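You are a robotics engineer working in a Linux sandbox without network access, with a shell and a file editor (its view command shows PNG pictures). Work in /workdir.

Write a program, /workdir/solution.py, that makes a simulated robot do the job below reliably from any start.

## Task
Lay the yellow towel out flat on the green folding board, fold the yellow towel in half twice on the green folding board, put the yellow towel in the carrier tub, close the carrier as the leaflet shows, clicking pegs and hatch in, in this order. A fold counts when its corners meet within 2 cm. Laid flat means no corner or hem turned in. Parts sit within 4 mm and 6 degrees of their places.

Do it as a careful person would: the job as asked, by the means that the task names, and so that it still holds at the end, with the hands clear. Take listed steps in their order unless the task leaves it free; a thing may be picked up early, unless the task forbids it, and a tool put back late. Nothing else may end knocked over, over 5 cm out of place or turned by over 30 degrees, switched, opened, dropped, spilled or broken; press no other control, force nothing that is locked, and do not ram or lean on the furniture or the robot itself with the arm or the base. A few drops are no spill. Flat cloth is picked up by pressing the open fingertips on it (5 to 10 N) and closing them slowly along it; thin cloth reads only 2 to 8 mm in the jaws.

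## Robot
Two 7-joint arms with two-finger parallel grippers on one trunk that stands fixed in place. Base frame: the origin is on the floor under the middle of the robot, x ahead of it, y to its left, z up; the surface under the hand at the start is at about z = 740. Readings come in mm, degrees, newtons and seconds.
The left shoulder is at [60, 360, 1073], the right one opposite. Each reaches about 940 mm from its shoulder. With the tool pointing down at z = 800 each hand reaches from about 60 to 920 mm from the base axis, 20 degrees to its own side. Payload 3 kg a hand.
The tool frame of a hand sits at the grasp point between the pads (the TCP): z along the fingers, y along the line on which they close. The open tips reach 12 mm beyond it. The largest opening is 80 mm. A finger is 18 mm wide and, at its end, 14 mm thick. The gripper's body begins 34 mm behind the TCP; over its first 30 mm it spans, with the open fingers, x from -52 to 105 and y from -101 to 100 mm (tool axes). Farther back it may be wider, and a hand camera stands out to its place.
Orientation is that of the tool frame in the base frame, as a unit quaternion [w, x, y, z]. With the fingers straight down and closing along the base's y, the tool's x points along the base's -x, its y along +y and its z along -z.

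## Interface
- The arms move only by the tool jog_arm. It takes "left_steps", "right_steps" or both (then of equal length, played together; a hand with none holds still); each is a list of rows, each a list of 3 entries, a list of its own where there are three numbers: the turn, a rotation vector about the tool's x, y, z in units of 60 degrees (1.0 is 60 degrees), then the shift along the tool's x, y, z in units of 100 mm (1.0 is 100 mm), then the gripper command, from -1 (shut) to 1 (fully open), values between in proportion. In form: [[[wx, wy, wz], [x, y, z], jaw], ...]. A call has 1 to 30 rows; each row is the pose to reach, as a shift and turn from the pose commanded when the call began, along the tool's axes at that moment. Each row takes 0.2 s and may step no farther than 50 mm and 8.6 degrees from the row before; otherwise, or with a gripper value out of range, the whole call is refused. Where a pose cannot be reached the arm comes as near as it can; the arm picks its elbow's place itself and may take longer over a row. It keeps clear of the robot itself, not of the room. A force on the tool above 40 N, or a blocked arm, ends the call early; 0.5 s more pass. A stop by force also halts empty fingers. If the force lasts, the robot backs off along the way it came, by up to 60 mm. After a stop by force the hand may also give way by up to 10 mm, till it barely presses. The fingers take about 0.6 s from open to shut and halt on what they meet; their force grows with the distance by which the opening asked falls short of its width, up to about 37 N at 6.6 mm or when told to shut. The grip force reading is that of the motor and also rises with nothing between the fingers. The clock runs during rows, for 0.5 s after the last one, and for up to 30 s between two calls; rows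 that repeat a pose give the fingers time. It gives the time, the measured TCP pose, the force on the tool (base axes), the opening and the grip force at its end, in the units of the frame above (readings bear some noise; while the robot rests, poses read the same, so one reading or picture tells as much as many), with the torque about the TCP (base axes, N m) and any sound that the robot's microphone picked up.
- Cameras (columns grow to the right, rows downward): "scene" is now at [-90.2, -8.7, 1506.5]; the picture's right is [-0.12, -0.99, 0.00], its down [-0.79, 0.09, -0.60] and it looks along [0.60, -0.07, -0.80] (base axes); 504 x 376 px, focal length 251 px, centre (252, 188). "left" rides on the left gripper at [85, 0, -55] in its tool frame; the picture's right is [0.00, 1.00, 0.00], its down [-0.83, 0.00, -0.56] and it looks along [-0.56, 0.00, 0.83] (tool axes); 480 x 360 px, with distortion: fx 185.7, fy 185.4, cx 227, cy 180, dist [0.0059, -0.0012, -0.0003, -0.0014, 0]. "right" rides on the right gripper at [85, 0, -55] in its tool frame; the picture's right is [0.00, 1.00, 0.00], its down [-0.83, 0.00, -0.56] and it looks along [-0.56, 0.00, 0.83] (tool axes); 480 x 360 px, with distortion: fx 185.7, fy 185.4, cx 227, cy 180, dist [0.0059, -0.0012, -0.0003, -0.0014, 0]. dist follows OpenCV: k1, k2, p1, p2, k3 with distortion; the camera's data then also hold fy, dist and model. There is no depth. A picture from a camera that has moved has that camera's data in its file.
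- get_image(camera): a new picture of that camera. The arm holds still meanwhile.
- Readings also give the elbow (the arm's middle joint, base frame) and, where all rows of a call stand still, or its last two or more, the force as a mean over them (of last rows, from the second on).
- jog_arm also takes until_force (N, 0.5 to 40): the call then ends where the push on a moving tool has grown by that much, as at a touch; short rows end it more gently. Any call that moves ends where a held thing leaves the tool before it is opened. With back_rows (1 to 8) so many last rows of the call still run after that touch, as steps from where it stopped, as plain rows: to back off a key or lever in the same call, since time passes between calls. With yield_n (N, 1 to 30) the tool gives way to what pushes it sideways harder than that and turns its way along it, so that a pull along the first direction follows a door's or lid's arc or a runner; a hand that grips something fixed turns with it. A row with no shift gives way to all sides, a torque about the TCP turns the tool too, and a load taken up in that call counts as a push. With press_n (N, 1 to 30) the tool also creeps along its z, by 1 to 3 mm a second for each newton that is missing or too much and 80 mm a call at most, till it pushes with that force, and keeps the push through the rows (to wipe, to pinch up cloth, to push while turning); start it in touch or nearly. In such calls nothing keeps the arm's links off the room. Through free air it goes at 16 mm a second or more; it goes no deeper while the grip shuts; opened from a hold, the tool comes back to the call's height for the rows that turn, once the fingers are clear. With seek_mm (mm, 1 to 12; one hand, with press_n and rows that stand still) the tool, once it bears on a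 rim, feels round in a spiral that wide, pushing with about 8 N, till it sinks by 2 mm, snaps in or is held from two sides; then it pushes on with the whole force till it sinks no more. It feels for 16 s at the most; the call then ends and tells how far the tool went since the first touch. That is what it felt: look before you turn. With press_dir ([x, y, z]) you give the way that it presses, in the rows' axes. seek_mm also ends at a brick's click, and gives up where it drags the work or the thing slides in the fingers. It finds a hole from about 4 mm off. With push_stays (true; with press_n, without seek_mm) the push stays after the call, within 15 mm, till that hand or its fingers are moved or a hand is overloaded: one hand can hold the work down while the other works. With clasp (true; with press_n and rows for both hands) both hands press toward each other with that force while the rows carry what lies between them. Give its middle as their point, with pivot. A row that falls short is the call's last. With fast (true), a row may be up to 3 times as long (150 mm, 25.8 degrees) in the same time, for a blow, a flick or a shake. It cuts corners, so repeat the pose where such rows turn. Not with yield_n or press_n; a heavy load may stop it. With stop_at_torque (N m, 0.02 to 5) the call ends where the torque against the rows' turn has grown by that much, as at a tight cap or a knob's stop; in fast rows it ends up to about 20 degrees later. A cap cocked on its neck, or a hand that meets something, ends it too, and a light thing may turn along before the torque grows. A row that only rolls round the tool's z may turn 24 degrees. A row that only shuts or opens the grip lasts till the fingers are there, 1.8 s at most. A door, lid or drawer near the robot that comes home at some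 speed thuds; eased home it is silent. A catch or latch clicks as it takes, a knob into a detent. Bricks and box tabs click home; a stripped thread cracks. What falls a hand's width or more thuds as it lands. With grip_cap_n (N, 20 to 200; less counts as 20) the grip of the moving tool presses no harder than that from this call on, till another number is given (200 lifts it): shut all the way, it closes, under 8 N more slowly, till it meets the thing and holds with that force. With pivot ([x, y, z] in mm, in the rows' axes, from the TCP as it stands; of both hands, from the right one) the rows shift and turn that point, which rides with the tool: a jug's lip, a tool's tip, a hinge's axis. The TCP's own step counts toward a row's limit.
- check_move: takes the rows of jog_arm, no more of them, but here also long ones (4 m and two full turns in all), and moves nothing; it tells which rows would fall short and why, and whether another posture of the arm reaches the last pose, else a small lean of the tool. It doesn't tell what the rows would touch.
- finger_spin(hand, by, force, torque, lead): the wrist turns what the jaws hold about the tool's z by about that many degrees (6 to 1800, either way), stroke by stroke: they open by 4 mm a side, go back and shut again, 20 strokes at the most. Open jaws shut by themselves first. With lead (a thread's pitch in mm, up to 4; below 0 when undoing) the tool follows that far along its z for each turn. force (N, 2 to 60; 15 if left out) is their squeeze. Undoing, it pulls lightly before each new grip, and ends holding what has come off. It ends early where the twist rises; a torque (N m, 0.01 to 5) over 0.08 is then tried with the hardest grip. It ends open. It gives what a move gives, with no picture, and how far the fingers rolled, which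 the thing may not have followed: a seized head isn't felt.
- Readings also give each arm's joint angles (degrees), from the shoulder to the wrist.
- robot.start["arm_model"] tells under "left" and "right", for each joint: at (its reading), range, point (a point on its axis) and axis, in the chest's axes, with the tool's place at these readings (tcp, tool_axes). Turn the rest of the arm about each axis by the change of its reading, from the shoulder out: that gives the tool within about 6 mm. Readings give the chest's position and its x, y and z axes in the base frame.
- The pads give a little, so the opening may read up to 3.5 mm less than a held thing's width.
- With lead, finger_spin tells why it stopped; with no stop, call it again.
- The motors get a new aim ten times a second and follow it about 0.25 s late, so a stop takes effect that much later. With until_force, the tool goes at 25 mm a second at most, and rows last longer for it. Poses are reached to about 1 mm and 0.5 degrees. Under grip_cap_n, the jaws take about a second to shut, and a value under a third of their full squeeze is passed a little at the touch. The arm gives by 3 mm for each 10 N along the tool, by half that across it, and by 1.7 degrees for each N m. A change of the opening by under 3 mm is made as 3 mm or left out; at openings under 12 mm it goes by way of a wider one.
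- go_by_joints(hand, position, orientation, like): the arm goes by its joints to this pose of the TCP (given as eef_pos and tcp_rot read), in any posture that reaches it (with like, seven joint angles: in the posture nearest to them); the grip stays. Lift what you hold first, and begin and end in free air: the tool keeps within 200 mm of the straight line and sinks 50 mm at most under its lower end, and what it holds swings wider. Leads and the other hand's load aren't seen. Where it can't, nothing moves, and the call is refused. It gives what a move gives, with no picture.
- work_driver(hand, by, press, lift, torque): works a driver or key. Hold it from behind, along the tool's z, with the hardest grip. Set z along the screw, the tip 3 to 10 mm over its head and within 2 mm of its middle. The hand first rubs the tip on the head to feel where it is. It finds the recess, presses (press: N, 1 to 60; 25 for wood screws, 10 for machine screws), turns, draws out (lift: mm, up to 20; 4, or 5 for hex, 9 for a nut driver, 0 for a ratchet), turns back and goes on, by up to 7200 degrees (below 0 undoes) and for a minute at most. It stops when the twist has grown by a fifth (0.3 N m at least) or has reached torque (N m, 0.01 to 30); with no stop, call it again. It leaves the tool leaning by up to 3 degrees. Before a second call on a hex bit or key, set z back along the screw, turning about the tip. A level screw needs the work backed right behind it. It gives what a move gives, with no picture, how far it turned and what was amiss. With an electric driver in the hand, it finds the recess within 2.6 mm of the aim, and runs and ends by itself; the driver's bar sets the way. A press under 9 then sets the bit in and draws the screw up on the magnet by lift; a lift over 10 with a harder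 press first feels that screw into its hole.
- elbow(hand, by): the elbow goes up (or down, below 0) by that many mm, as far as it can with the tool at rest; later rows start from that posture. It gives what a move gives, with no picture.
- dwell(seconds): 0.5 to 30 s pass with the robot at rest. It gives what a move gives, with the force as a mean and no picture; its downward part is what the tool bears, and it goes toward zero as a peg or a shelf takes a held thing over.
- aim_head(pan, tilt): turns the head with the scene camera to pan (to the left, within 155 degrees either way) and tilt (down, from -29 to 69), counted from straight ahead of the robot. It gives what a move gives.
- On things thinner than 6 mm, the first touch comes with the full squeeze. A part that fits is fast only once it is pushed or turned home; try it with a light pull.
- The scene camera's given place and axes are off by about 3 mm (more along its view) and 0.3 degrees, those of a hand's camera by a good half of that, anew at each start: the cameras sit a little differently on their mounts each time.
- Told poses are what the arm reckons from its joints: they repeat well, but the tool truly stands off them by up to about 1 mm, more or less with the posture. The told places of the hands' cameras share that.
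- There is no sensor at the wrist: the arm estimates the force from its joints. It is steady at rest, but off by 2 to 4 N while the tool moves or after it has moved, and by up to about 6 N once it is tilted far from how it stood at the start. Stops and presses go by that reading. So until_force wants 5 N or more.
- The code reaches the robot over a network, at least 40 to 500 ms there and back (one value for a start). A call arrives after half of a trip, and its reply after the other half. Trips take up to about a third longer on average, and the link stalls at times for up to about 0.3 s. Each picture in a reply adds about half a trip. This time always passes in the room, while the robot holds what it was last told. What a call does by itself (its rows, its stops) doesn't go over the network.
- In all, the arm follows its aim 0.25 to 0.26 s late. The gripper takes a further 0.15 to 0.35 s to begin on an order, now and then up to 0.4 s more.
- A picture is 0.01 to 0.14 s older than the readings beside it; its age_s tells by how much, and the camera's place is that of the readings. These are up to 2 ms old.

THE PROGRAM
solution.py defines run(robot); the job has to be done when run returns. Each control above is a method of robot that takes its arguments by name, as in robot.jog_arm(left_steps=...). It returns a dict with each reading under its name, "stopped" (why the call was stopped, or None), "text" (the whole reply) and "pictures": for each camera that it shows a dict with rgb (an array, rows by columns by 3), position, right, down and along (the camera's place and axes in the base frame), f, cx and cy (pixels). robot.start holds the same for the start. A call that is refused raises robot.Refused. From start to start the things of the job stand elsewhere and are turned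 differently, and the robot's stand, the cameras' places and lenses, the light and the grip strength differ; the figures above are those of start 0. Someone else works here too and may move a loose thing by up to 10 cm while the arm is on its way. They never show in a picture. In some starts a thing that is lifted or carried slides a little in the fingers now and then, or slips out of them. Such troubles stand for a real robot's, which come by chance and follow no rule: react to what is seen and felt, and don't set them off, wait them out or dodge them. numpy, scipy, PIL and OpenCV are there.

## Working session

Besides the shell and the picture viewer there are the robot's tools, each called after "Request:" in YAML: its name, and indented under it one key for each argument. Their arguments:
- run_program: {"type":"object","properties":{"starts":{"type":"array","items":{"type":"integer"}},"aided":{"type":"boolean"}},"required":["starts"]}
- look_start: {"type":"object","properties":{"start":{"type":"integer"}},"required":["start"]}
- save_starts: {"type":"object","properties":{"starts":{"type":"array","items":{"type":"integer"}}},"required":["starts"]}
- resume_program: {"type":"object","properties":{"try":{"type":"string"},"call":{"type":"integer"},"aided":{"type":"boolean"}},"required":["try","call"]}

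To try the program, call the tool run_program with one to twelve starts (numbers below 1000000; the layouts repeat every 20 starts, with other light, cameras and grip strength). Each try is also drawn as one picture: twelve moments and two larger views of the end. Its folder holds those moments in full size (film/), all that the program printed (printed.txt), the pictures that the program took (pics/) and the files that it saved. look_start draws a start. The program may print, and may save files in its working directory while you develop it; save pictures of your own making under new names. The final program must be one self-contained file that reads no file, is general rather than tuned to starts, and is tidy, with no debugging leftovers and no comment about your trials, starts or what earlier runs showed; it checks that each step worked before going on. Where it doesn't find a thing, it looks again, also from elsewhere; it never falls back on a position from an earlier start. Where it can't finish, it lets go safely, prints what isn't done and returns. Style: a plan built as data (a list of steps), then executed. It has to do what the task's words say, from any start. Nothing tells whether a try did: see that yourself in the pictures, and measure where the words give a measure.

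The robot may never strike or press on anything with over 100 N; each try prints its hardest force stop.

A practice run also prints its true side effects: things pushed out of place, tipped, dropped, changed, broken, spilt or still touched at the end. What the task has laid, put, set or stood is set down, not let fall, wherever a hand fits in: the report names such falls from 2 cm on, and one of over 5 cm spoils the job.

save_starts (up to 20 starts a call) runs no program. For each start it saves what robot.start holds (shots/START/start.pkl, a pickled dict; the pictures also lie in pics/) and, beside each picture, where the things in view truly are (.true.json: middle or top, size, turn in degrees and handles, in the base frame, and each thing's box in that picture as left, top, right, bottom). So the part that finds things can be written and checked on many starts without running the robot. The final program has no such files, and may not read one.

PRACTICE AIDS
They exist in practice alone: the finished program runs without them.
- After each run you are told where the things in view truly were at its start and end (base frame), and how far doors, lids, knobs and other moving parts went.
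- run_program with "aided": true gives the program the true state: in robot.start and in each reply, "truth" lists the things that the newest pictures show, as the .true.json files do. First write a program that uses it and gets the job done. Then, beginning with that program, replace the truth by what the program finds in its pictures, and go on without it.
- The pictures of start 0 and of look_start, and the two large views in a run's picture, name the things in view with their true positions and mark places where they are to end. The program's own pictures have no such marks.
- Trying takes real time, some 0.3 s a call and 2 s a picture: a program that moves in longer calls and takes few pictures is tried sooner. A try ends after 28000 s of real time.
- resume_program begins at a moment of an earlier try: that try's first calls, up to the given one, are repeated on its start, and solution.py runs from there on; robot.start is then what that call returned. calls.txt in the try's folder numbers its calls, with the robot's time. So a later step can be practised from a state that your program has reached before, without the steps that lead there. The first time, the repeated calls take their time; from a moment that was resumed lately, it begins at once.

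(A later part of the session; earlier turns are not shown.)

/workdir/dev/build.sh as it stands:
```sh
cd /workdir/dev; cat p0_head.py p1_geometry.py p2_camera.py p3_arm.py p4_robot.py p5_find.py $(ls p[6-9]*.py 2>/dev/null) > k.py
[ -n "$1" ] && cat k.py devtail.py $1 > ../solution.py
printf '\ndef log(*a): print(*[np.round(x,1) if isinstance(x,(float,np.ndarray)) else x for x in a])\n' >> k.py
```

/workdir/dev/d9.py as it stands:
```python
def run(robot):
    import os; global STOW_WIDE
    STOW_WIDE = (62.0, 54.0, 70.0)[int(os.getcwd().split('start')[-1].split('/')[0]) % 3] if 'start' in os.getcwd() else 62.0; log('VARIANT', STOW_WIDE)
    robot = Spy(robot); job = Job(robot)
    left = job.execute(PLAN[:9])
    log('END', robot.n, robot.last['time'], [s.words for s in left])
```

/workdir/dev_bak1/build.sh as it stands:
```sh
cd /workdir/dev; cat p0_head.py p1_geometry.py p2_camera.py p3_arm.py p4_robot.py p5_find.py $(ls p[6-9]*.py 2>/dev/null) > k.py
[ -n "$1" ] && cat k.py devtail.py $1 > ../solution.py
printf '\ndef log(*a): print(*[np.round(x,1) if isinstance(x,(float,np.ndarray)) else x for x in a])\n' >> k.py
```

```bash
cd /workdir/dev; cat p7_parts.py p8_plan.py; cat lg.sh
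```

```text
# ---------------------------------------------------------------- handling the rigid parts

Grip = collections.namedtuple('Grip', 'pose width opening fits price')
Reach = collections.namedtuple('Reach', 'cost pose angles')
Move = collections.namedtuple('Move', 'cost hand grip take put origin goal')
NOWHERE = Reach(np.inf, None, None)

# Each part's place: the thing it goes into, its pose there, and how deep it sinks in.
HOMES = {
    'cover': ('tub', frame([0, 0, SEAT]), 9.0),
    'peg near': ('cover', frame([-146, 0, 17]), 18.0),
    'peg far': ('cover', frame([146, 0, 17]), 18.0),
    'hatch': ('cover', frame([-80, 0, PLATE + 11]), 8.5),
    'bottle': ('cover', frame([85, 0, PLATE + 32]), 11.0),
}
CLICKING = ('peg', 'hatch')


def grips(kind):
    """The ways to hold a part, as the tool in the part's frame; those for tight spots have a price."""
    if kind == 'cover':
        return [Grip(frame([0, 0, 102], tool(yaw, lean)), 14, 40, True, 0)
                for yaw in (-90, 90) for lean in (0, -15, 15, -30, 30)]
    leans = {'peg': (6, 12, 20, 60, 75, 90, 105, 120, 135), 'hatch': (0, 15, 30),
             'bottle': (0, 20, 40, 55, 65, 75, 90, 105, 120)}[kind]
    width, ways = 2 * RADII[kind], []
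    for lean in sorted({sign * lean for lean in leans for sign in (-1, 1)}):
        cosine, sine = abs(np.cos(np.radians(lean))), abs(np.sin(np.radians(lean)))
        end_on = abs(lean) <= 30
        along = 15 if kind == 'bottle' else (TIP * cosine + 9 * sine - 5.5) * end_on
        rise = max(TIP * sine + 9 * cosine + 1.5 - RADII[kind], 0) * (kind != 'hatch')
        shifts = (0, -15, -34) if kind == 'bottle' and abs(lean) > 50 else (0,)
        for shift, more in itertools.product(shifts, (0,) if end_on else (0, 3, 6.5)):
            if rise + more < 7:
                pose = frame([-np.sign(lean) * (rise + more), 0, along + shift], tool(0, lean))
                ways += [Grip(pose, width, width + slack, kind != 'peg' or end_on, more / 6 - shift / 100 + price)
                         for slack, price in ((20, 0), (9, 0.5))]
    for side in (-90, 90):
        if kind == 'bottle':
            ways.append(Grip(frame([17, 0, -5.5], turn(X, side) @ tool(0, -90)), 75, OPEN, False, 3))
        if kind == 'peg':
            for skew, middle, width, price in ((0, -9, 35, 0.3), (20, -8, 35, 1), (-20, -8, 35, 1), (70, 0, 23, 1), (-70, 0, 23, 1)):
                ways += [Grip(frame([rise, 0, middle], turn(X, side + skew) @ tool(0, -90)), width, width + slack, False,
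                              price + more) for rise in (3.5, 6) for slack, more in ((18, 0), (9, 0.5))]
    return ways


def outline_balls(kind):
    """A thing as points all over its boxes."""
    return np.vstack([lattice(*(np.linspace(a, b, int((b - a) / 40) + 2) for a, b in zip(low, high)), [0])
                      for low, high in SHAPES[kind]])


def hover(pose):
    """Where the hand waits and looks before it takes something."""
    return shifted(pose, 65 * Z) if pose[2, 2] < -0.85 else shifted(backed(pose, 42), 28 * Z)


class Parts:
    """Taking, re-gripping and fitting the cover, the pegs, the hatch and the bottle."""

    def __init__(self, hands, eyes):
        self.hands, self.eyes, self.things = hands, eyes, hands.things
        self.held = None
        self.fitted = {}

    def home(self, name):
        base, pose, _ = HOMES[name]
        return self.things[base] @ pose

    def rests(self, name):
        """Free places where a part can be set down to be gripped anew."""
        kind, board, cover = kind_of(name), self.things['board'], self.things['cover']
        if kind == 'cover':
            places = [board @ level(0, y, 16, yaw) for y in (40, -20) for yaw in range(0, 360, 45)]
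        elif kind == 'hatch':
            places = [board @ frame([x, y, 16 + 19.5]) for x, y in ((0, 40), (0, -60))]
        else:
            places = [board @ lying(0, 20, 16 + RADII[kind], yaw) for yaw in range(0, 360, 30)]
        if kind == 'peg':
            places += [cover @ lying(x, side * 79, PLATE + 10, -90 * side) for x in (-37.5, 37.5, 100) for side in (-1, 1)]
        return self.vacant(name, places, ('board', 'cover'))

    def vacant(self, name, places, floors):
        room = clearance(posed(outline_balls(kind_of(name)), places), self.hands.obstacles([name, *floors])[1:])
        return [place for place, free in zip(places, room) if free > 15]

    def reaches(self, name, places, ways):
        """The best way to each grip at each place, by hand, place and grip."""
        hands, best = self.hands, collections.defaultdict(lambda: NOWHERE)
        groups = collections.defaultdict(list)
        spins = np.array([level(0, 0, 0, spin) for spin in ([0] if name == 'cover' else range(0, 360, 9))])
        for (where, place), (how, grip) in itertools.product(enumerate(places), enumerate(ways)):
            poses = place @ spins[::1 if abs(place[2, 2]) < 0.7 else 2] @ grip.pose
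            usable = (np.abs(poses[:, 2, 1]) < (0.32 if where == 0 else 0.17)) & (poses[:, 2, 2] < 0.02)
            groups[grip.opening] += [(where, how, pose) for pose in poses[usable]]
        for opening, group in filter(lambda item: item[1], groups.items()):
            free = clearance(posed(hand_balls(opening, 2), [pose for _, _, pose in group]), hands.obstacles([name]))
            group = [entry for entry, room in zip(group, free) if room > 0.5]
            for hand in HANDS if group else ():
                courses = np.array([[hover(pose), pose] for _, _, pose in group])
                costs, angles = hands.rate(hand, courses, opening, [name])
                costs += 0.3 * (1 + courses[:, 1, 2, 2]) + 2 * np.abs(courses[:, 1, 2, 1])
                for (where, how, pose), cost, posture in zip(group, costs, angles):
                    if cost < best[hand, where, how].cost:
                        best[hand, where, how] = Reach(cost, pose, posture)
        return best

    def moves(self, name, places):
        """A function that gives the best move of a part between two of the places, by their numbers."""
        ways = grips(kind_of(name))
        takes = self.reaches(name, places[:1], ways)
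        costs = [min(takes[hand, 0, how].cost for hand in HANDS) + grip.price for how, grip in enumerate(ways)]
        ways = [grip for how, grip in enumerate(ways) if not grip.price or how in np.argsort(costs)[:8]]
        best = self.reaches(name, places, ways)

        def move(start, end, home=False):
            options = [Move(best[hand, start, how].cost + best[hand, end, how].cost + grip.price, hand, grip,
                            best[hand, start, how], best[hand, end, how], places[start], None if home else places[end])
                       for hand in HANDS for how, grip in enumerate(ways) if grip.fits or not home]
            return min(options, key=lambda option: option.cost)
        return move

    def plan(self, name):
        """The next move of a part: straight home if one grip serves both ends, else to a rest on the way."""
        places = [self.things[name], self.home(name), *self.rests(name)]
        move = self.moves(name, places)
        direct = move(0, 1, True)
        hides_home = name == 'cover' and places[0][2, 3] > BOARD_TOP + 10
        chains = [] if hides_home else [(direct.cost, direct)]
        chains += [(move(0, rest).cost + move(rest, 1, True).cost + 1.5, move(0, rest)) for rest in range(2, len(places))]
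        cost, first = min(chains, key=lambda chain: chain[0], default=(np.inf, direct))
        log('PLAN', name, 'direct', direct.cost, 'best', cost, first.hand, first.goal[:3, 3] if first.goal is not None else 'home', *([] if not np.isfinite(cost) else ['take z', (first.take.pose[:3, 2] * 10).round().astype(int), first.take.cost, 'put z', (first.put.pose[:3, 2] * 10).round().astype(int), first.put.cost, 'w', first.grip.width, first.grip.opening]))
        if not np.isfinite(cost):
            raise Trouble(f'there is no way to take the {name} to its place')
        return first

    def put_aside(self, name, away):
        """Lift a thing and set it down a little farther that way."""
        places = self.vacant(name, [shifted(self.things[name], far * away + aside * np.cross(Z, away))
                                    for far, aside in lattice((45, 70), (0, -30, 30))], ())
        move = self.moves(name, [self.things[name], *places])
        best = min((move(0, end + 1) for end in range(len(places))), key=lambda option: option.cost, default=NOWHERE)
        if not np.isfinite(best.cost):
            raise Trouble(f'there is no room to put the {name} aside')
        self.take(name, best)
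        self.set_down(best.put, best.goal)

    def check_hold(self):
        name, move = self.held
        if not move.grip.width - 5 < self.hands.opening(move.hand) < move.grip.width + 3:
            raise Trouble(f'the {name} is not in the jaws as it should be')

    def take(self, name, move):
        """Look at a part once more from above it, then grip and lift it."""
        hands, hand, before = self.hands, move.hand, self.things[name]
        hands.travel(hand, hover(move.take.pose), move.take.angles, OPEN)
        picture = self.eyes.take(hand)
        if not self.eyes.find(picture, name):
            raise Trouble(f'the {name} is no longer where it was')
        goal = self.things[name] @ np.linalg.inv(before) @ move.take.pose
        sight = unit(before[:3, 3] - picture.position)
        if sight[2] > -0.4:
            across = unit(np.cross(sight, Z))
            goal = shifted(move.take.pose, across * (across @ (self.things[name] - before)[:3, 3]))
        log('CORR', name, goal[:3, 3] - move.take.pose[:3, 3], angle_between(goal, move.take.pose), LASTSCORE[0] * 100)
        if span(goal[:3, 3], move.take.pose[:3, 3]) > 14 or angle_between(goal, move.take.pose) > 14:
            raise Trouble(f'the {name} has moved')
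        hands.move(hand, hover(goal), hold=2, opening=move.grip.opening)
        hands.move(hand, blend(hover(goal), goal, 0.6), step=15, until_force=12)
        hands.move(hand, goal, step=5, until_force=10)
        hands.jaws([hand], *np.arange(move.grip.opening - 3.5, move.grip.width - 4, -3.5), 0)
        self.held = name, move._replace(take=move.take._replace(pose=goal), origin=self.things[name])
        self.check_hold()
        hands.load[hand] = posed(outline_balls(kind_of(name)), [np.linalg.inv(move.grip.pose)])[0]
        del self.things[name]
        hands.move(hand, shifted(goal, 12 * Z), shifted(goal, 45 * Z), step=8)
        self.check_hold()

    def carry_to(self, reach, height):
        """Bring what is held to that height above a tool pose."""
        hand, above = self.held[1].hand, shifted(reach.pose, height * Z)
        self.hands.travel(hand, above, self.hands.arms[hand].refine(above[None], reach.angles[None])[0][0])

    def let_go(self):
        hands, (_, move) = self.hands, self.held
        pose = hands.pose(move.hand)
        hands.jaws([move.hand], min(hands.opening(move.hand) + 5, OPEN), move.grip.opening)
        self.held, hands.load[move.hand] = None, NO_LOAD
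        hands.through({move.hand: [blend(pose, hover(pose), 0.4), hover(pose)]}, step=12)

    def set_down(self, reach, place):
        name, move = self.held
        self.carry_to(reach, 40)
        if self.hands.opening(move.hand) > 3:
            self.hands.through({move.hand: [shifted(reach.pose, -0.5 * Z)]}, step=3, until_force=7)
            self.things[name] = place
        self.let_go()

    def put_back(self):
        """Set what is still held down where it was taken; if the grip failed or lost it, just open."""
        if self.held:
            move = self.held[1]
            if len(self.hands.load[move.hand]) and self.hands.opening(move.hand) > 3:
                self.hands.through({move.hand: [shifted(self.hands.pose(move.hand), 40 * Z)]}, step=8)
                self.set_down(move.take, move.origin)
            else:
                self.let_go()

    def push(self, hand, goal, force, rows=8, **options):
        """Press straight down; tells how far the hand then still is above a pose."""
        down = (-Z @ self.hands.pose(hand)[:3, :3]).tolist()
        self.hands.jaws([hand], *[0] * rows, press_n=force, press_dir=down, **options)
        log('PUSH', force, options, (self.hands.pose(hand) - goal)[:3, 3])
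        return (self.hands.pose(hand) - goal)[2, 3]

    def sink(self, reach):
        """Lower what is held into its place, feeling for the way if it lands on the rim; tells if it is surely home."""
        hands, (name, move) = self.hands, self.held
        depth, clicks = HOMES[name][2], kind_of(name) in CLICKING
        self.carry_to(reach, depth + 22 + 17 * (name == 'bottle'))
        self.check_hold()
        self.eyes.take(move.hand)
        hands.heard = ''
        hands.through({move.hand: [shifted(reach.pose, -7 * Z)]}, step=2, until_force=7)
        lack = (hands.pose(move.hand) - reach.pose)[2, 3]
        log('LACK', (hands.pose(move.hand) - reach.pose)[:3, 3], hands.force(move.hand), np.array(hands.reading[move.hand + '_wrist_torque']) * 100)
        entered = 2.5 if name == 'cover' else depth - 3.5
        if entered < lack < depth + 25:
            lack = self.push(move.hand, reach.pose, 12, 2, seek_mm=7)
        if not -5.5 < lack < entered and 'snap' not in hands.heard:
            raise Trouble(f'the {name} does not go in')
        for force in (10, 14, 18):
            if clicks and not ('snap' in hands.heard and lack < 2):
                lack = self.push(move.hand, reach.pose, force)
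        self.things[name], self.fitted[name] = self.home(name), (move.hand, reach)
        self.let_go()
        return 'snap' in hands.heard and lack < 2

    def press_home(self, name):
        """Push on a part's top with the shut fingertips; tells how far it then stands proud."""
        hands, (hand, reach) = self.hands, self.fitted[name]
        pose = backed(frame(carry(self.home(name), PROFILES[kind_of(name)][-1][0] * Z), reach.pose[:3, :3]), TIP)
        pose = shifted(pose, 9 * abs(pose[2, 0]) * Z)
        if span(hands.pose(hand)[:3, 3], pose[:3, 3]) > 30:
            hands.travel(hand, hover(reach.pose), reach.angles)
        hands.move(hand, shifted(pose, 30 * Z), opening=0, hold=4)
        hands.through({hand: [shifted(pose, -2 * Z)]}, step=3, until_force=7)
        for force in (14, 22, 30):
            lack = self.push(hand, pose, force)
            if lack < 1.5 and (force > 20 or 'snap' in hands.heard):
                break
        hands.through({hand: [shifted(pose, 45 * Z)]}, step=12)
        return lack

    def check_place(self, name):
        """See that a part lies where it belongs; the carrier may have shifted a little under it."""
        home = self.home(name)
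        pose = self.eyes.look(name)
        log('CHECK', name, (pose - home)[:3, 3], LASTSCORE[0] * 100, self.hands.heard)
        if name == 'cover':
            fine = span(pose[:3, 3], home[:3, 3]) < 15 and abs((pose - home)[2, 3]) < 4 and angle_between(pose, home) < 6
        else:
            if span(pose[:3, 3], home[:3, 3]) > 4:
                self.eyes.look('cover')
            fine = np.linalg.norm((pose - self.home(name))[:3, 3]) < 5 and pose[2, 2] > 0.99
        if not fine:
            raise Trouble(f'the {name} is not in its place')

    def insert(self, name):
        """Bring a part into its place, by way of rests where it has to be gripped anew; tells if it is surely home."""
        for _ in range(4):
            self.eyes.look(name)
            move = self.plan(name)
            if move.goal is None:
                self.eyes.look(HOMES[name][0], [move.hand])
                move = self.plan(name)
            self.take(name, move)
            if move.goal is None:
                return self.sink(move.put)
            self.set_down(move.put, move.goal)
        raise Trouble(f'the {name} never came to lie so that it could be fitted')

    def place(self, name):
        self.insert(name)
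        self.check_place(name)

    def click_in(self, name):
        """A part that has clicked is never pulled out again, only pressed; so are the others if one came loose."""
        if name in self.fitted or not self.insert(name):
            lack = self.press_home(name)
            if lack > (3.5 if 'snap' in self.hands.heard else 1.2):
                if 'snap' not in self.hands.heard:
                    del self.fitted[name]
                raise Trouble(f'the {name} does not click in')
        if 'pop' in self.hands.heard:
            for other in self.fitted:
                if kind_of(other) in CLICKING and self.press_home(other) > 3.5:
                    raise Trouble(f'the {other} has come loose')


# ---------------------------------------------------------------- the job

# back: how many steps earlier the work is taken up again after trouble.
Step = collections.namedtuple('Step', 'words worker action arguments back', defaults=((), 0))

PLAN = [
    Step('find the things', 'eyes', 'take_stock'),
    Step('lay the towel out flat on the board', 'towel', 'lay_flat'),
    Step('fold the towel in half', 'towel', 'fold_once', back=1),
    Step('bring the corners of the first fold together', 'towel', 'even_up', back=2),
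    Step('make room for the second fold', 'job', 'make_room'),
    Step('fold the towel in half again', 'towel', 'fold_twice', back=2),
    Step('bring the corners of the second fold together', 'towel', 'match_corners'),
    Step('put the towel in the tub', 'towel', 'stow'),
    Step('see that the towel lies in the tub', 'towel', 'check_stowed', back=1),
    Step('set the cover on the tub', 'parts', 'place', ('cover',)),
    Step('click the near peg in', 'parts', 'click_in', ('peg near',)),
    Step('click the far peg in', 'parts', 'click_in', ('peg far',)),
    Step('click the hatch in', 'parts', 'click_in', ('hatch',)),
    Step('stand the bottle in the cover', 'parts', 'place', ('bottle',)),
    Step('take the hands away', 'job', 'retire'),
]
TRIES = 4


class Job:
    """Works through a plan, trying a step again after trouble."""

    def __init__(self, robot):
        self.hands = Hands(robot)
        self.eyes = Eyes(robot, self.hands)
        self.towel, self.parts, self.job = Towel(self.hands, self.eyes), Parts(self.hands, self.eyes), self

    def make_room(self):
        for _ in range(3):
            self.eyes.look('cover')
            movable = [name for name in self.towel.in_the_way() if name in HOMES]
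            if not movable:
                return
            self.eyes.look(movable[0])
            self.parts.put_aside(movable[0], -self.towel.shape.left)

    def retire(self):
        for hand in HANDS:
            self.hands.park(hand)

    def attempt(self, action, *arguments):
        """Run an action; tells what went wrong, if anything did."""
        try:
            action(*arguments)
        except Exception as setback:
            log('TROUBLE', repr(setback), '' if isinstance(setback, Trouble) else traceback.format_exc()[-600:])
            return str(setback) or repr(setback)
        return None

    def recover(self):
        """Set down what is held, and leave the hands open and off the things."""
        for action in (self.parts.put_back, self.towel.release, self.hands.lift_off):
            self.attempt(action)

    def execute(self, plan):
        """Gives the steps that are not done."""
        failures, number = collections.Counter(), 0
        while number < len(plan):
            step = plan[number]
            log('==', step.words, self.hands.robot.n)
            trouble = self.attempt(getattr(getattr(self, step.worker), step.action), *step.arguments)
            if trouble is None:
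                number += 1
                continue
            print(f'Could not {step.words}: {trouble}.')
            self.recover()
            failures[number] += 1
            if failures[number] == TRIES:
                self.attempt(self.retire)
                break
            number -= step.back
        return plan[number:]


def run(robot):
    left = Job(robot).execute(PLAN)
    print('Not done: ' + '; '.join(step.words for step in left) + '.' if left else 'The job is done.')
#!/bin/bash
# lg.sh RUN [pattern]: the non-motion lines of the logs
for d in /workdir/runs/$1*; do echo "== $(basename $d)"; grep -v -e '^#' $d/log.txt | grep -v -e "${2:-^THING}" | cut -c1-${3:-220}; done
```

```bash
cd /workdir/dev; sh build.sh d9.py; python3 -c "import ast;ast.parse(open('/workdir/solution.py').read())"; grep -n "== click the near" -A75 ../runs/037_start48/log.txt | cut -c1-230 | head -130
```

```text
277:== click the near peg in 211
278-#212 t433 go_ l [666.5,186.6,911.9] F [-2,1,2] op 80.0 g 0 J [19,34,-5,91,7,72,11]  
279-#213 t434 jog l [666.,188.,845.1] F [-1,-1,2] op 80.0 g 0 J [18,39,-4,93,8,64,11]  
280-#214 picture left
281-PLAN peg near direct inf best 6.0 left [546.,504.1,876.] take z [0,0,-10] 0.0 put z [0,0,-10] 0.0 w 20.0 40.0
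282-#215 t437 jog l [666.,188.3,913.3] F [0,0,1] op 80.0 g 0 J [18,33,-4,92,7,71,11]  
283-#216 t438 go_ l [655.6,187.6,903.8] F [0,0,0] op 80.0 g 0 J [25,24,-10,111,5,45,22]  
284-#217 t440 jog l [654.5,186.6,818.6] F [1,-1,2] op 80.0 g 0 J [24,34,-8,111,7,36,21]  
285-#218 picture left
286-CORR peg near [-0.5,-0.3,0.] 0.7 84.6
287-#219 t441 jog l [654.5,187.1,818.6] F [1,-1,2] op 39.9 g 0 J [24,34,-7,112,8,35,21]  
288-#220 t443 jog l [654.8,187.7,779.5] F [0,-1,3] op 39.9 g 0 J [23,38,-7,110,8,32,20]  {'until_force': 12}
289-#221 t445 jog l [654.3,186.9,752.8] F [-1,-1,1] op 39.9 g 0 J [22,42,-6,109,8,29,20]  {'until_force': 10}
290-#222 t448 jog l [654.3,187.2,752.9] F [-1,-1,1] op 18.6 g 30 J [22,42,-6,109,9,29,20]  
291-#223 t450 jog l [654.5,186.3,798.8] F [1,-2,2] op 18.6 g 30 J [23,36,-7,111,7,34,21]  
292-#224 t451 jog l [654.4,186.9,899.9] F [1,1,0] op 18.6 g 30 J [24,25,-9,111,5,45,22]  
293-#225 t453 go_ l [545.5,504.2,919.2] F [-1,1,1] op 18.6 g 29 J [-7,6,-10,136,2,38,72]  
294-#226 t457 jog l [546.3,504.,879.] F [0,1,3] op 18.6 g 30 J [-7,12,-9,136,4,32,71]  {'until_force': 7}
295-#227 t458 jog l [546.3,504.1,878.9] F [0,1,3] op 39.6 g 0 J [-7,12,-9,136,4,32,71]  
296-#228 t460 jog l [546.3,503.8,944.7] F [1,-1,2] op 39.6 g 0 J [-6,4,-10,135,1,42,73]  
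297-#229 t462 jog l [546.4,503.9,944.6] F [0,-1,1] op 79.6 g 0 J [-6,4,-10,135,1,42,73]  
298-#230 t465 go_ l [558.3,504.3,970.6] F [-2,0,2] op 79.6 g 0 J [-10,11,-5,117,-4,68,-13]  
299-#231 picture left
300-PLAN peg near direct 4.3 best 4.3 left home take z [0,-10,-2] 1.4 put z [2,0,-10] 2.9 w 20.0 40.0
301-#232 t468 go_ l [484.8,425.2,1002.3] F [0,2,2] op 79.6 g 0 J [-5,5,-2,120,-4,88,-6]  
302-#233 picture left
303-PLAN peg near direct 4.3 best 4.3 left home take z [0,-10,-2] 1.4 put z [2,0,-10] 2.9 w 20.0 40.0
304-#234 t473 go_ l [542.6,554.6,983.4] F [-4,-1,-2] op 79.6 g 0 J [-53,32,13,102,47,105,-141]  
305-#235 t474 jog l [542.6,554.4,915.3] F [-4,-3,1] op 79.6 g 0 J [-52,40,12,100,45,101,-146]  
306-#236 picture left
307-CORR peg near [0.7,-0.,0.] 0.0 69.0
308-#237 t476 jog l [543.5,555.7,916.3] F [-4,-4,0] op 39.6 g 0 J [-52,40,12,100,45,101,-145]  
309-#238 t478 jog l [543.1,530.4,893.3] F [-5,-1,-2] op 39.6 g 0 J [-50,40,13,103,46,98,-147]  {'until_force': 12}
310-#239 t479 jog l [544.2,513.4,878.9] F [-4,-1,-1] op 39.6 g 0 J [-49,41,14,105,46,95,-148]  {'until_force': 10}
311-#240 t482 jog l [543.6,514.2,878.7] F [-4,-1,-1] op 18.9 g 33 J [-49,41,13,105,46,95,-148]  
312-#241 t484 jog l [543.4,512.9,923.2] F [-5,0,0] op 18.9 g 32 J [-50,35,14,107,48,97,-146]  
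313-#242 t485 jog l [543.7,513.1,1059.4] F [-2,-1,-1] op 18.9 g 33 J [-53,22,16,107,52,107,-136]  
314-#243 t488 go_ l [480.2,702.5,991.8] F [-1,1,1] op 18.9 g 33 J [-50,1,15,134,-48,38,-98]  
315-#244 go_by_joints REFUSED it found no way there; nothing moved
316-#245 t491 go_ l [496.7,568.5,991.6] F [1,-2,2] op 18.9 g 33 J [-56,-10,22,148,-97,4,-80]  
317-#246 go_by_joints REFUSED it found no way there; nothing moved
318-#247 t492 go_ l [423.9,480.1,954.6] F [1,-2,3] op 18.9 g 33 J [-57,-15,25,154,-123,-13,-69]  
319-#248 t493 go_ l [296.5,426.3,926.5] F [-1,1,2] op 18.9 g 33 J [-60,-20,28,161,-148,-30,-60]  
320-#249 t495 jog l [297.3,426.4,857.6] F [0,-1,2] op 18.9 g 33 J [-54,-6,20,165,-140,-14,-73]  
321-#250 picture left
322-#251 t500 jog l [297.9,427.1,831.5] F [-1,0,2] op 18.9 g 33 J [-18,-1,-24,170,-113,-8,-108]  {'until_force': 7}
323-    | stopped in row 16 (left hand): the arm was blocked (arm near the robot's body); the commanded pose is now the measured one
324-LACK [0.9,0.7,13.4] [-0.6,-0.2,2.1] [17.,-1.,-3.]
325-#252 t505 jog l [298.2,427.9,825.4] F [-2,-1,2] op 18.9 g 33 J [-18,0,-25,172,-103,-8,-120]  {'press_n': 10, 'press_dir': [-0.18926203919362702, -0.009198361310431181, 0.9818835321307067]}
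326-PUSH 10 {} [1.2,1.5,7.3]
327-#253 t506 jog l [298.3,427.7,825.3] F [-1,-1,1] op 18.9 g 33 J [-21,0,-21,171,-107,-8,-115]  {'press_n': 14, 'press_dir': [-0.16949261085222603, -0.021415470330838092, 0.9852987529155837]}
328-    | left hand out of reach, approached as far as the arm can: row 1 (row 1: joint 4 at its end (1 is at the shoulder); short by 0.0 mm and 0.0 degrees)
329-PUSH 14 {} [1.3,1.3,7.2]
330-#254 t506 jog l [298.4,427.7,825.4] F [-1,-1,1] op 18.9 g 32 J [-21,0,-21,171,-107,-8,-115]  {'press_n': 18, 'press_dir': [-0.16949016860959623, -0.019422624706058936, 0.9853404713063489]}
331-    | left hand out of reach, approached as far as the arm can: row 1 (row 1: joint 4 at its end (1 is at the shoulder); short by 0.0 mm and 0.0 degrees)
332-PUSH 18 {} [1.4,1.3,7.3]
333-#255 t508 jog l [298.4,427.7,825.4] F [-1,-1,1] op 39.8 g 0 J [-21,0,-21,171,-107,-8,-115]  
334-#256 t510 jog l [296.9,427.7,889.8] F [-1,-1,0] op 39.8 g 0 J [-49,-10,20,160,-155,-22,-52]  
335-#257 t512 jog l [297.4,426.,862.7] F [-1,-1,0] op 0.0 g 25 J [-44,-6,12,163,-147,-15,-64]  
336-#258 t517 jog l [300.,426.3,834.6] F [1,0,1] op 0.0 g 26 J [-8,-3,-32,170,-117,-6,-104]  {'until_force': 7}
337-    | heard: snap
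338-    | stopped in row 11 (left hand): the force on the tool changed by as much as was asked; the commanded pose now lies on the row's line, as far along as the tool got
339-#259 t518 jog l [348.1,453.6,848.7] F [0,0,-1] op 0.0 g 26 J [18,-1,-58,165,-105,-8,-99]  {'press_n': 14, 'press_dir': [-0.2045253136417814, 0.02255763045969489, 0.978601323005326]}
340-    | stopped in row 1 (left hand): the arm was blocked (hand on something outside); the commanded pose is now the measured one
341-PUSH 14 {} [50.8,27.2,16.6]
342-#260 t519 jog l [351.3,453.,849.1] F [2,1,-1] op 0.0 g 26 J [18,-1,-58,165,-104,-7,-99]  {'press_n': 22, 'press_dir': [-0.2675727203126486, -0.03287813811980526, 0.9629765663702644]}
343-    | left hand out of reach, approached as far as the arm can: row 1 (row 1: the arm can't take that pose from this posture; short by 0.0 mm and 0.0 degrees)
344-PUSH 22 {} [54.,26.6,17.]
345-#261 t520 jog l [351.4,453.1,849.5] F [1,1,0] op 0.0 g 26 J [18,-2,-58,165,-105,-7,-99]  {'press_n': 30, 'press_dir': [-0.2692613383587186, -0.0339213500557358, 0.962469570259584]}
346-    | left hand out of reach, approached as far as the arm can: row 1 (row 1: the arm can't take that pose from this posture; short by 0.0 mm and 0.0 degrees)
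347-PUSH 30 {} [54.1,26.7,17.4]
348-#262 t520 jog l [351.4,453.5,849.6] F [1,0,0] op 0.0 g 26 J [19,-2,-59,165,-105,-7,-99]  
349-    | left hand out of reach, approached as far as the arm can: row 1 (row 1: the arm would meet the robot's body; short by 8.0 mm and 2.0 degrees)
350-    | stopped in row 2 (left hand): the arm was blocked (arm near the robot's body); the commanded pose is now the measured one
351-TROUBLE Trouble('the peg near does not click in') 
352-#263 t522 jog l [351.4,453.4,849.6] F [1,0,0] op 40.0 g 0 J [19,-2,-59,165,-105,-7,-99]  
--
357:== click the near peg in 265
358-TROUBLE Trouble('the left hand finds no way to [297. 426. 883.]') 
359-#266 t527 jog l [358.2,460.3,884.7] F [0,-2,2] op 40.0 g 0 J [-22,-3,-4,152,-164,-15,-29]  
360:== click the near peg in 266
361-#267 t528 go_ l [296.8,426.9,900.8] F [0,0,2] op 40.0 g 0 J [-59,-15,27,162,-146,-24,-62]  
362-#268 t529 jog l [296.3,425.2,882.8] F [-1,0,1] op 40.0 g 0 J [-58,-11,27,163,-146,-20,-64]  
363-#269 t531 jog l [298.5,426.9,861.8] F [0,-1,3] op 0.0 g 26 J [-55,-6,21,164,-141,-15,-71]  
364-#270 t536 jog l [296.8,427.2,831.5] F [-1,-2,2] op 0.0 g 26 J [-15,-1,-26,170,-115,-8,-106]  {'until_force': 7}
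365-#271 t536 jog l [296.8,427.1,831.4] F [0,-2,3] op 0.0 g 26 J [-15,-1,-26,170,-115,-8,-106]  {'press_n': 14, 'press_dir': [-0.18708691816346126, -0.005970859090323232, 0.9823252179873131]}
366-    | left hand out of reach, approached as far as the arm can: row 1 (row 1: the arm can't take that pose from this posture; short by 0.0 mm and 0.0 degrees)
367-PUSH 14 {} [-0.5,0.7,-0.7]
368-#272 t537 jog l [296.8,427.1,831.4] F [0,-2,3] op 0.0 g 26 J [-15,-1,-26,170,-115,-8,-106]  
369-    | left hand out of reach, approached as far as the arm can: row 1 (row 1: the arm can't take that pose from this posture; short by 11.0 mm and 1.0 degrees)
370-== click the far peg in 272
371-#273 t539 jog l [296.8,427.1,831.5] F [0,-2,3] op 79.6 g 0 J [-15,-1,-26,170,-115,-8,-106]  
372-#274 t540 jog l [296.8,427.,832.3] F [0,-2,3] op 79.6 g 0 J [-15,-1,-26,170,-115,-8,-106]  
373-    | left hand out of reach, approached as far as the arm can: row 1 (row 1: the arm can't take that pose from this posture; short by 28.0 mm and 0.0 degrees)
374-TROUBLE Trouble('the left hand was at the end of its reach') 
375-#275 t541 jog l [297.1,427.5,862.1] F [0,-2,1] op 79.6 g 0 J [-39,-5,10,161,-154,-15,-53]  
376-== click the far peg in 275
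377-#276 t542 jog l [296.6,426.9,930.5] F [0,-1,0] op 79.6 g 0 J [-42,-17,15,159,-160,-29,-44]  
378-#277 t545 go_ l [693.3,524.1,1025.7] F [0,-3,3] op 79.6 g 0 J [-21,11,6,120,-78,24,-24]  
379-#278 t548 go_ l [720.1,367.7,912.2] F [1,-2,0] op 79.6 g 0 J [3,40,-4,81,2,76,-2]  
380-#279 t549 jog l [720.4,369.1,845.1] F [0,-1,3] op 79.6 g 0 J [2,45,-4,82,3,70,-2]  
381-#280 picture left
382-PLAN peg far direct inf best 2.4 left [546.2,504.2,876.] take z [0,0,-10] 0.0 put z [0,0,-10] 0.0 w 20.0 40.0
383-#281 t551 jog l [720.6,368.8,913.] F [1,2,1] op 79.6 g 0 J [2,40,-4,81,2,76,-2]  
384-#282 t553 go_ l [709.3,370.3,903.7] F [0,-1,2] op 79.6 g 0 J [5,29,-6,104,4,47,8]  
385-#283 t554 jog l [709.2,369.9,819.3] F [0,-2,3] op 79.6 g 0 J [4,38,-5,104,5,39,6]  
386-#284 picture left
387-CORR peg far [-0.6,-0.4,0.] 1.8 83.7
388-#285 t556 jog l [709.2,369.9,817.6] F [0,-1,3] op 39.5 g 0 J [4,38,-5,104,5,38,5]  
389-#286 t557 jog l [709.6,369.6,815.6] F [1,-3,2] op 39.5 g 0 J [4,38,-5,103,5,39,5]  {'until_force': 12}
390-    | stopped in row 2 (left hand): the force on the tool changed by as much as was asked; the commanded pose now lies on the row's line, as far along as the tool got
391-TROUBLE Trouble("the left hand was stopped in row 2 (left hand): the force on the tool changed by as much as was asked; the commanded pose now lies on the row's line, as far along as the tool got") 
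392-#287 t558 jog l [708.8,370.2,845.2] F [0,0,0] op 39.5 g 0 J [4,34,-5,105,4,41,6]  
393-== click the far peg in 287
394-#288 t560 jog l [708.8,370.2,845.2] F [0,0,0] op 79.6 g 0 J [4,34,-5,104,4,41,6]  
395-#289 t561 jog l [708.4,369.8,913.4] F [-4,-1,1] op 79.6 g 0 J [4,28,-6,104,3,48,6]  
396-#290 t562 go_ l [721.3,369.5,912.4] F [0,-1,4] op 79.6 g 0 J [2,40,-4,81,2,76,-2]  
397-#291 t564 jog l [721.3,370.3,844.5] F [-1,-1,1] op 79.6 g 0 J [2,46,-4,82,2,70,-2]  
398-#292 picture left
399-PLAN peg far direct inf best 2.4 left [546.2,504.2,876.] take z [0,0,-10] 0.0 put z [0,0,-10] 0.0 w 20.0 40.0
400-#293 t566 jog l [720.6,370.7,912.7] F [0,0,2] op 79.6 g 0 J [2,40,-4,81,2,76,-2]  
401-#294 t568 go_ l [709.,369.9,903.7] F [-1,-1,2] op 79.6 g 0 J [4,29,-5,104,3,47,7]  
402-#295 t569 jog l [710.4,370.2,818.2] F [0,-2,2] op 79.6 g 0 J [3,38,-4,104,5,38,6]  
403-#296 picture left
404-CORR peg far [-0.,-0.1,0.] 0.8 84.3
405-#297 t571 jog l [709.2,369.8,818.5] F [0,-1,2] op 39.5 g 0 J [4,37,-5,104,4,38,6]  
406-#298 t572 jog l [709.2,369.9,815.8] F [0,-3,2] op 39.5 g 0 J [3,38,-4,103,4,39,6]  {'until_force': 12}
407-    | stopped in row 2 (left hand): the force on the tool changed by as much as was asked; the commanded pose now lies on the row's line, as far along as the tool got
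408-TROUBLE Trouble("the left hand was stopped in row 2 (left hand): the force on the tool changed by as much as was asked; the commanded pose now lies on the row's line, as far along as the tool got") 
409-#299 t573 jog l [709.,370.1,845.4] F [0,-1,3] op 39.5 g 0 J [3,35,-5,104,4,42,6]  
```

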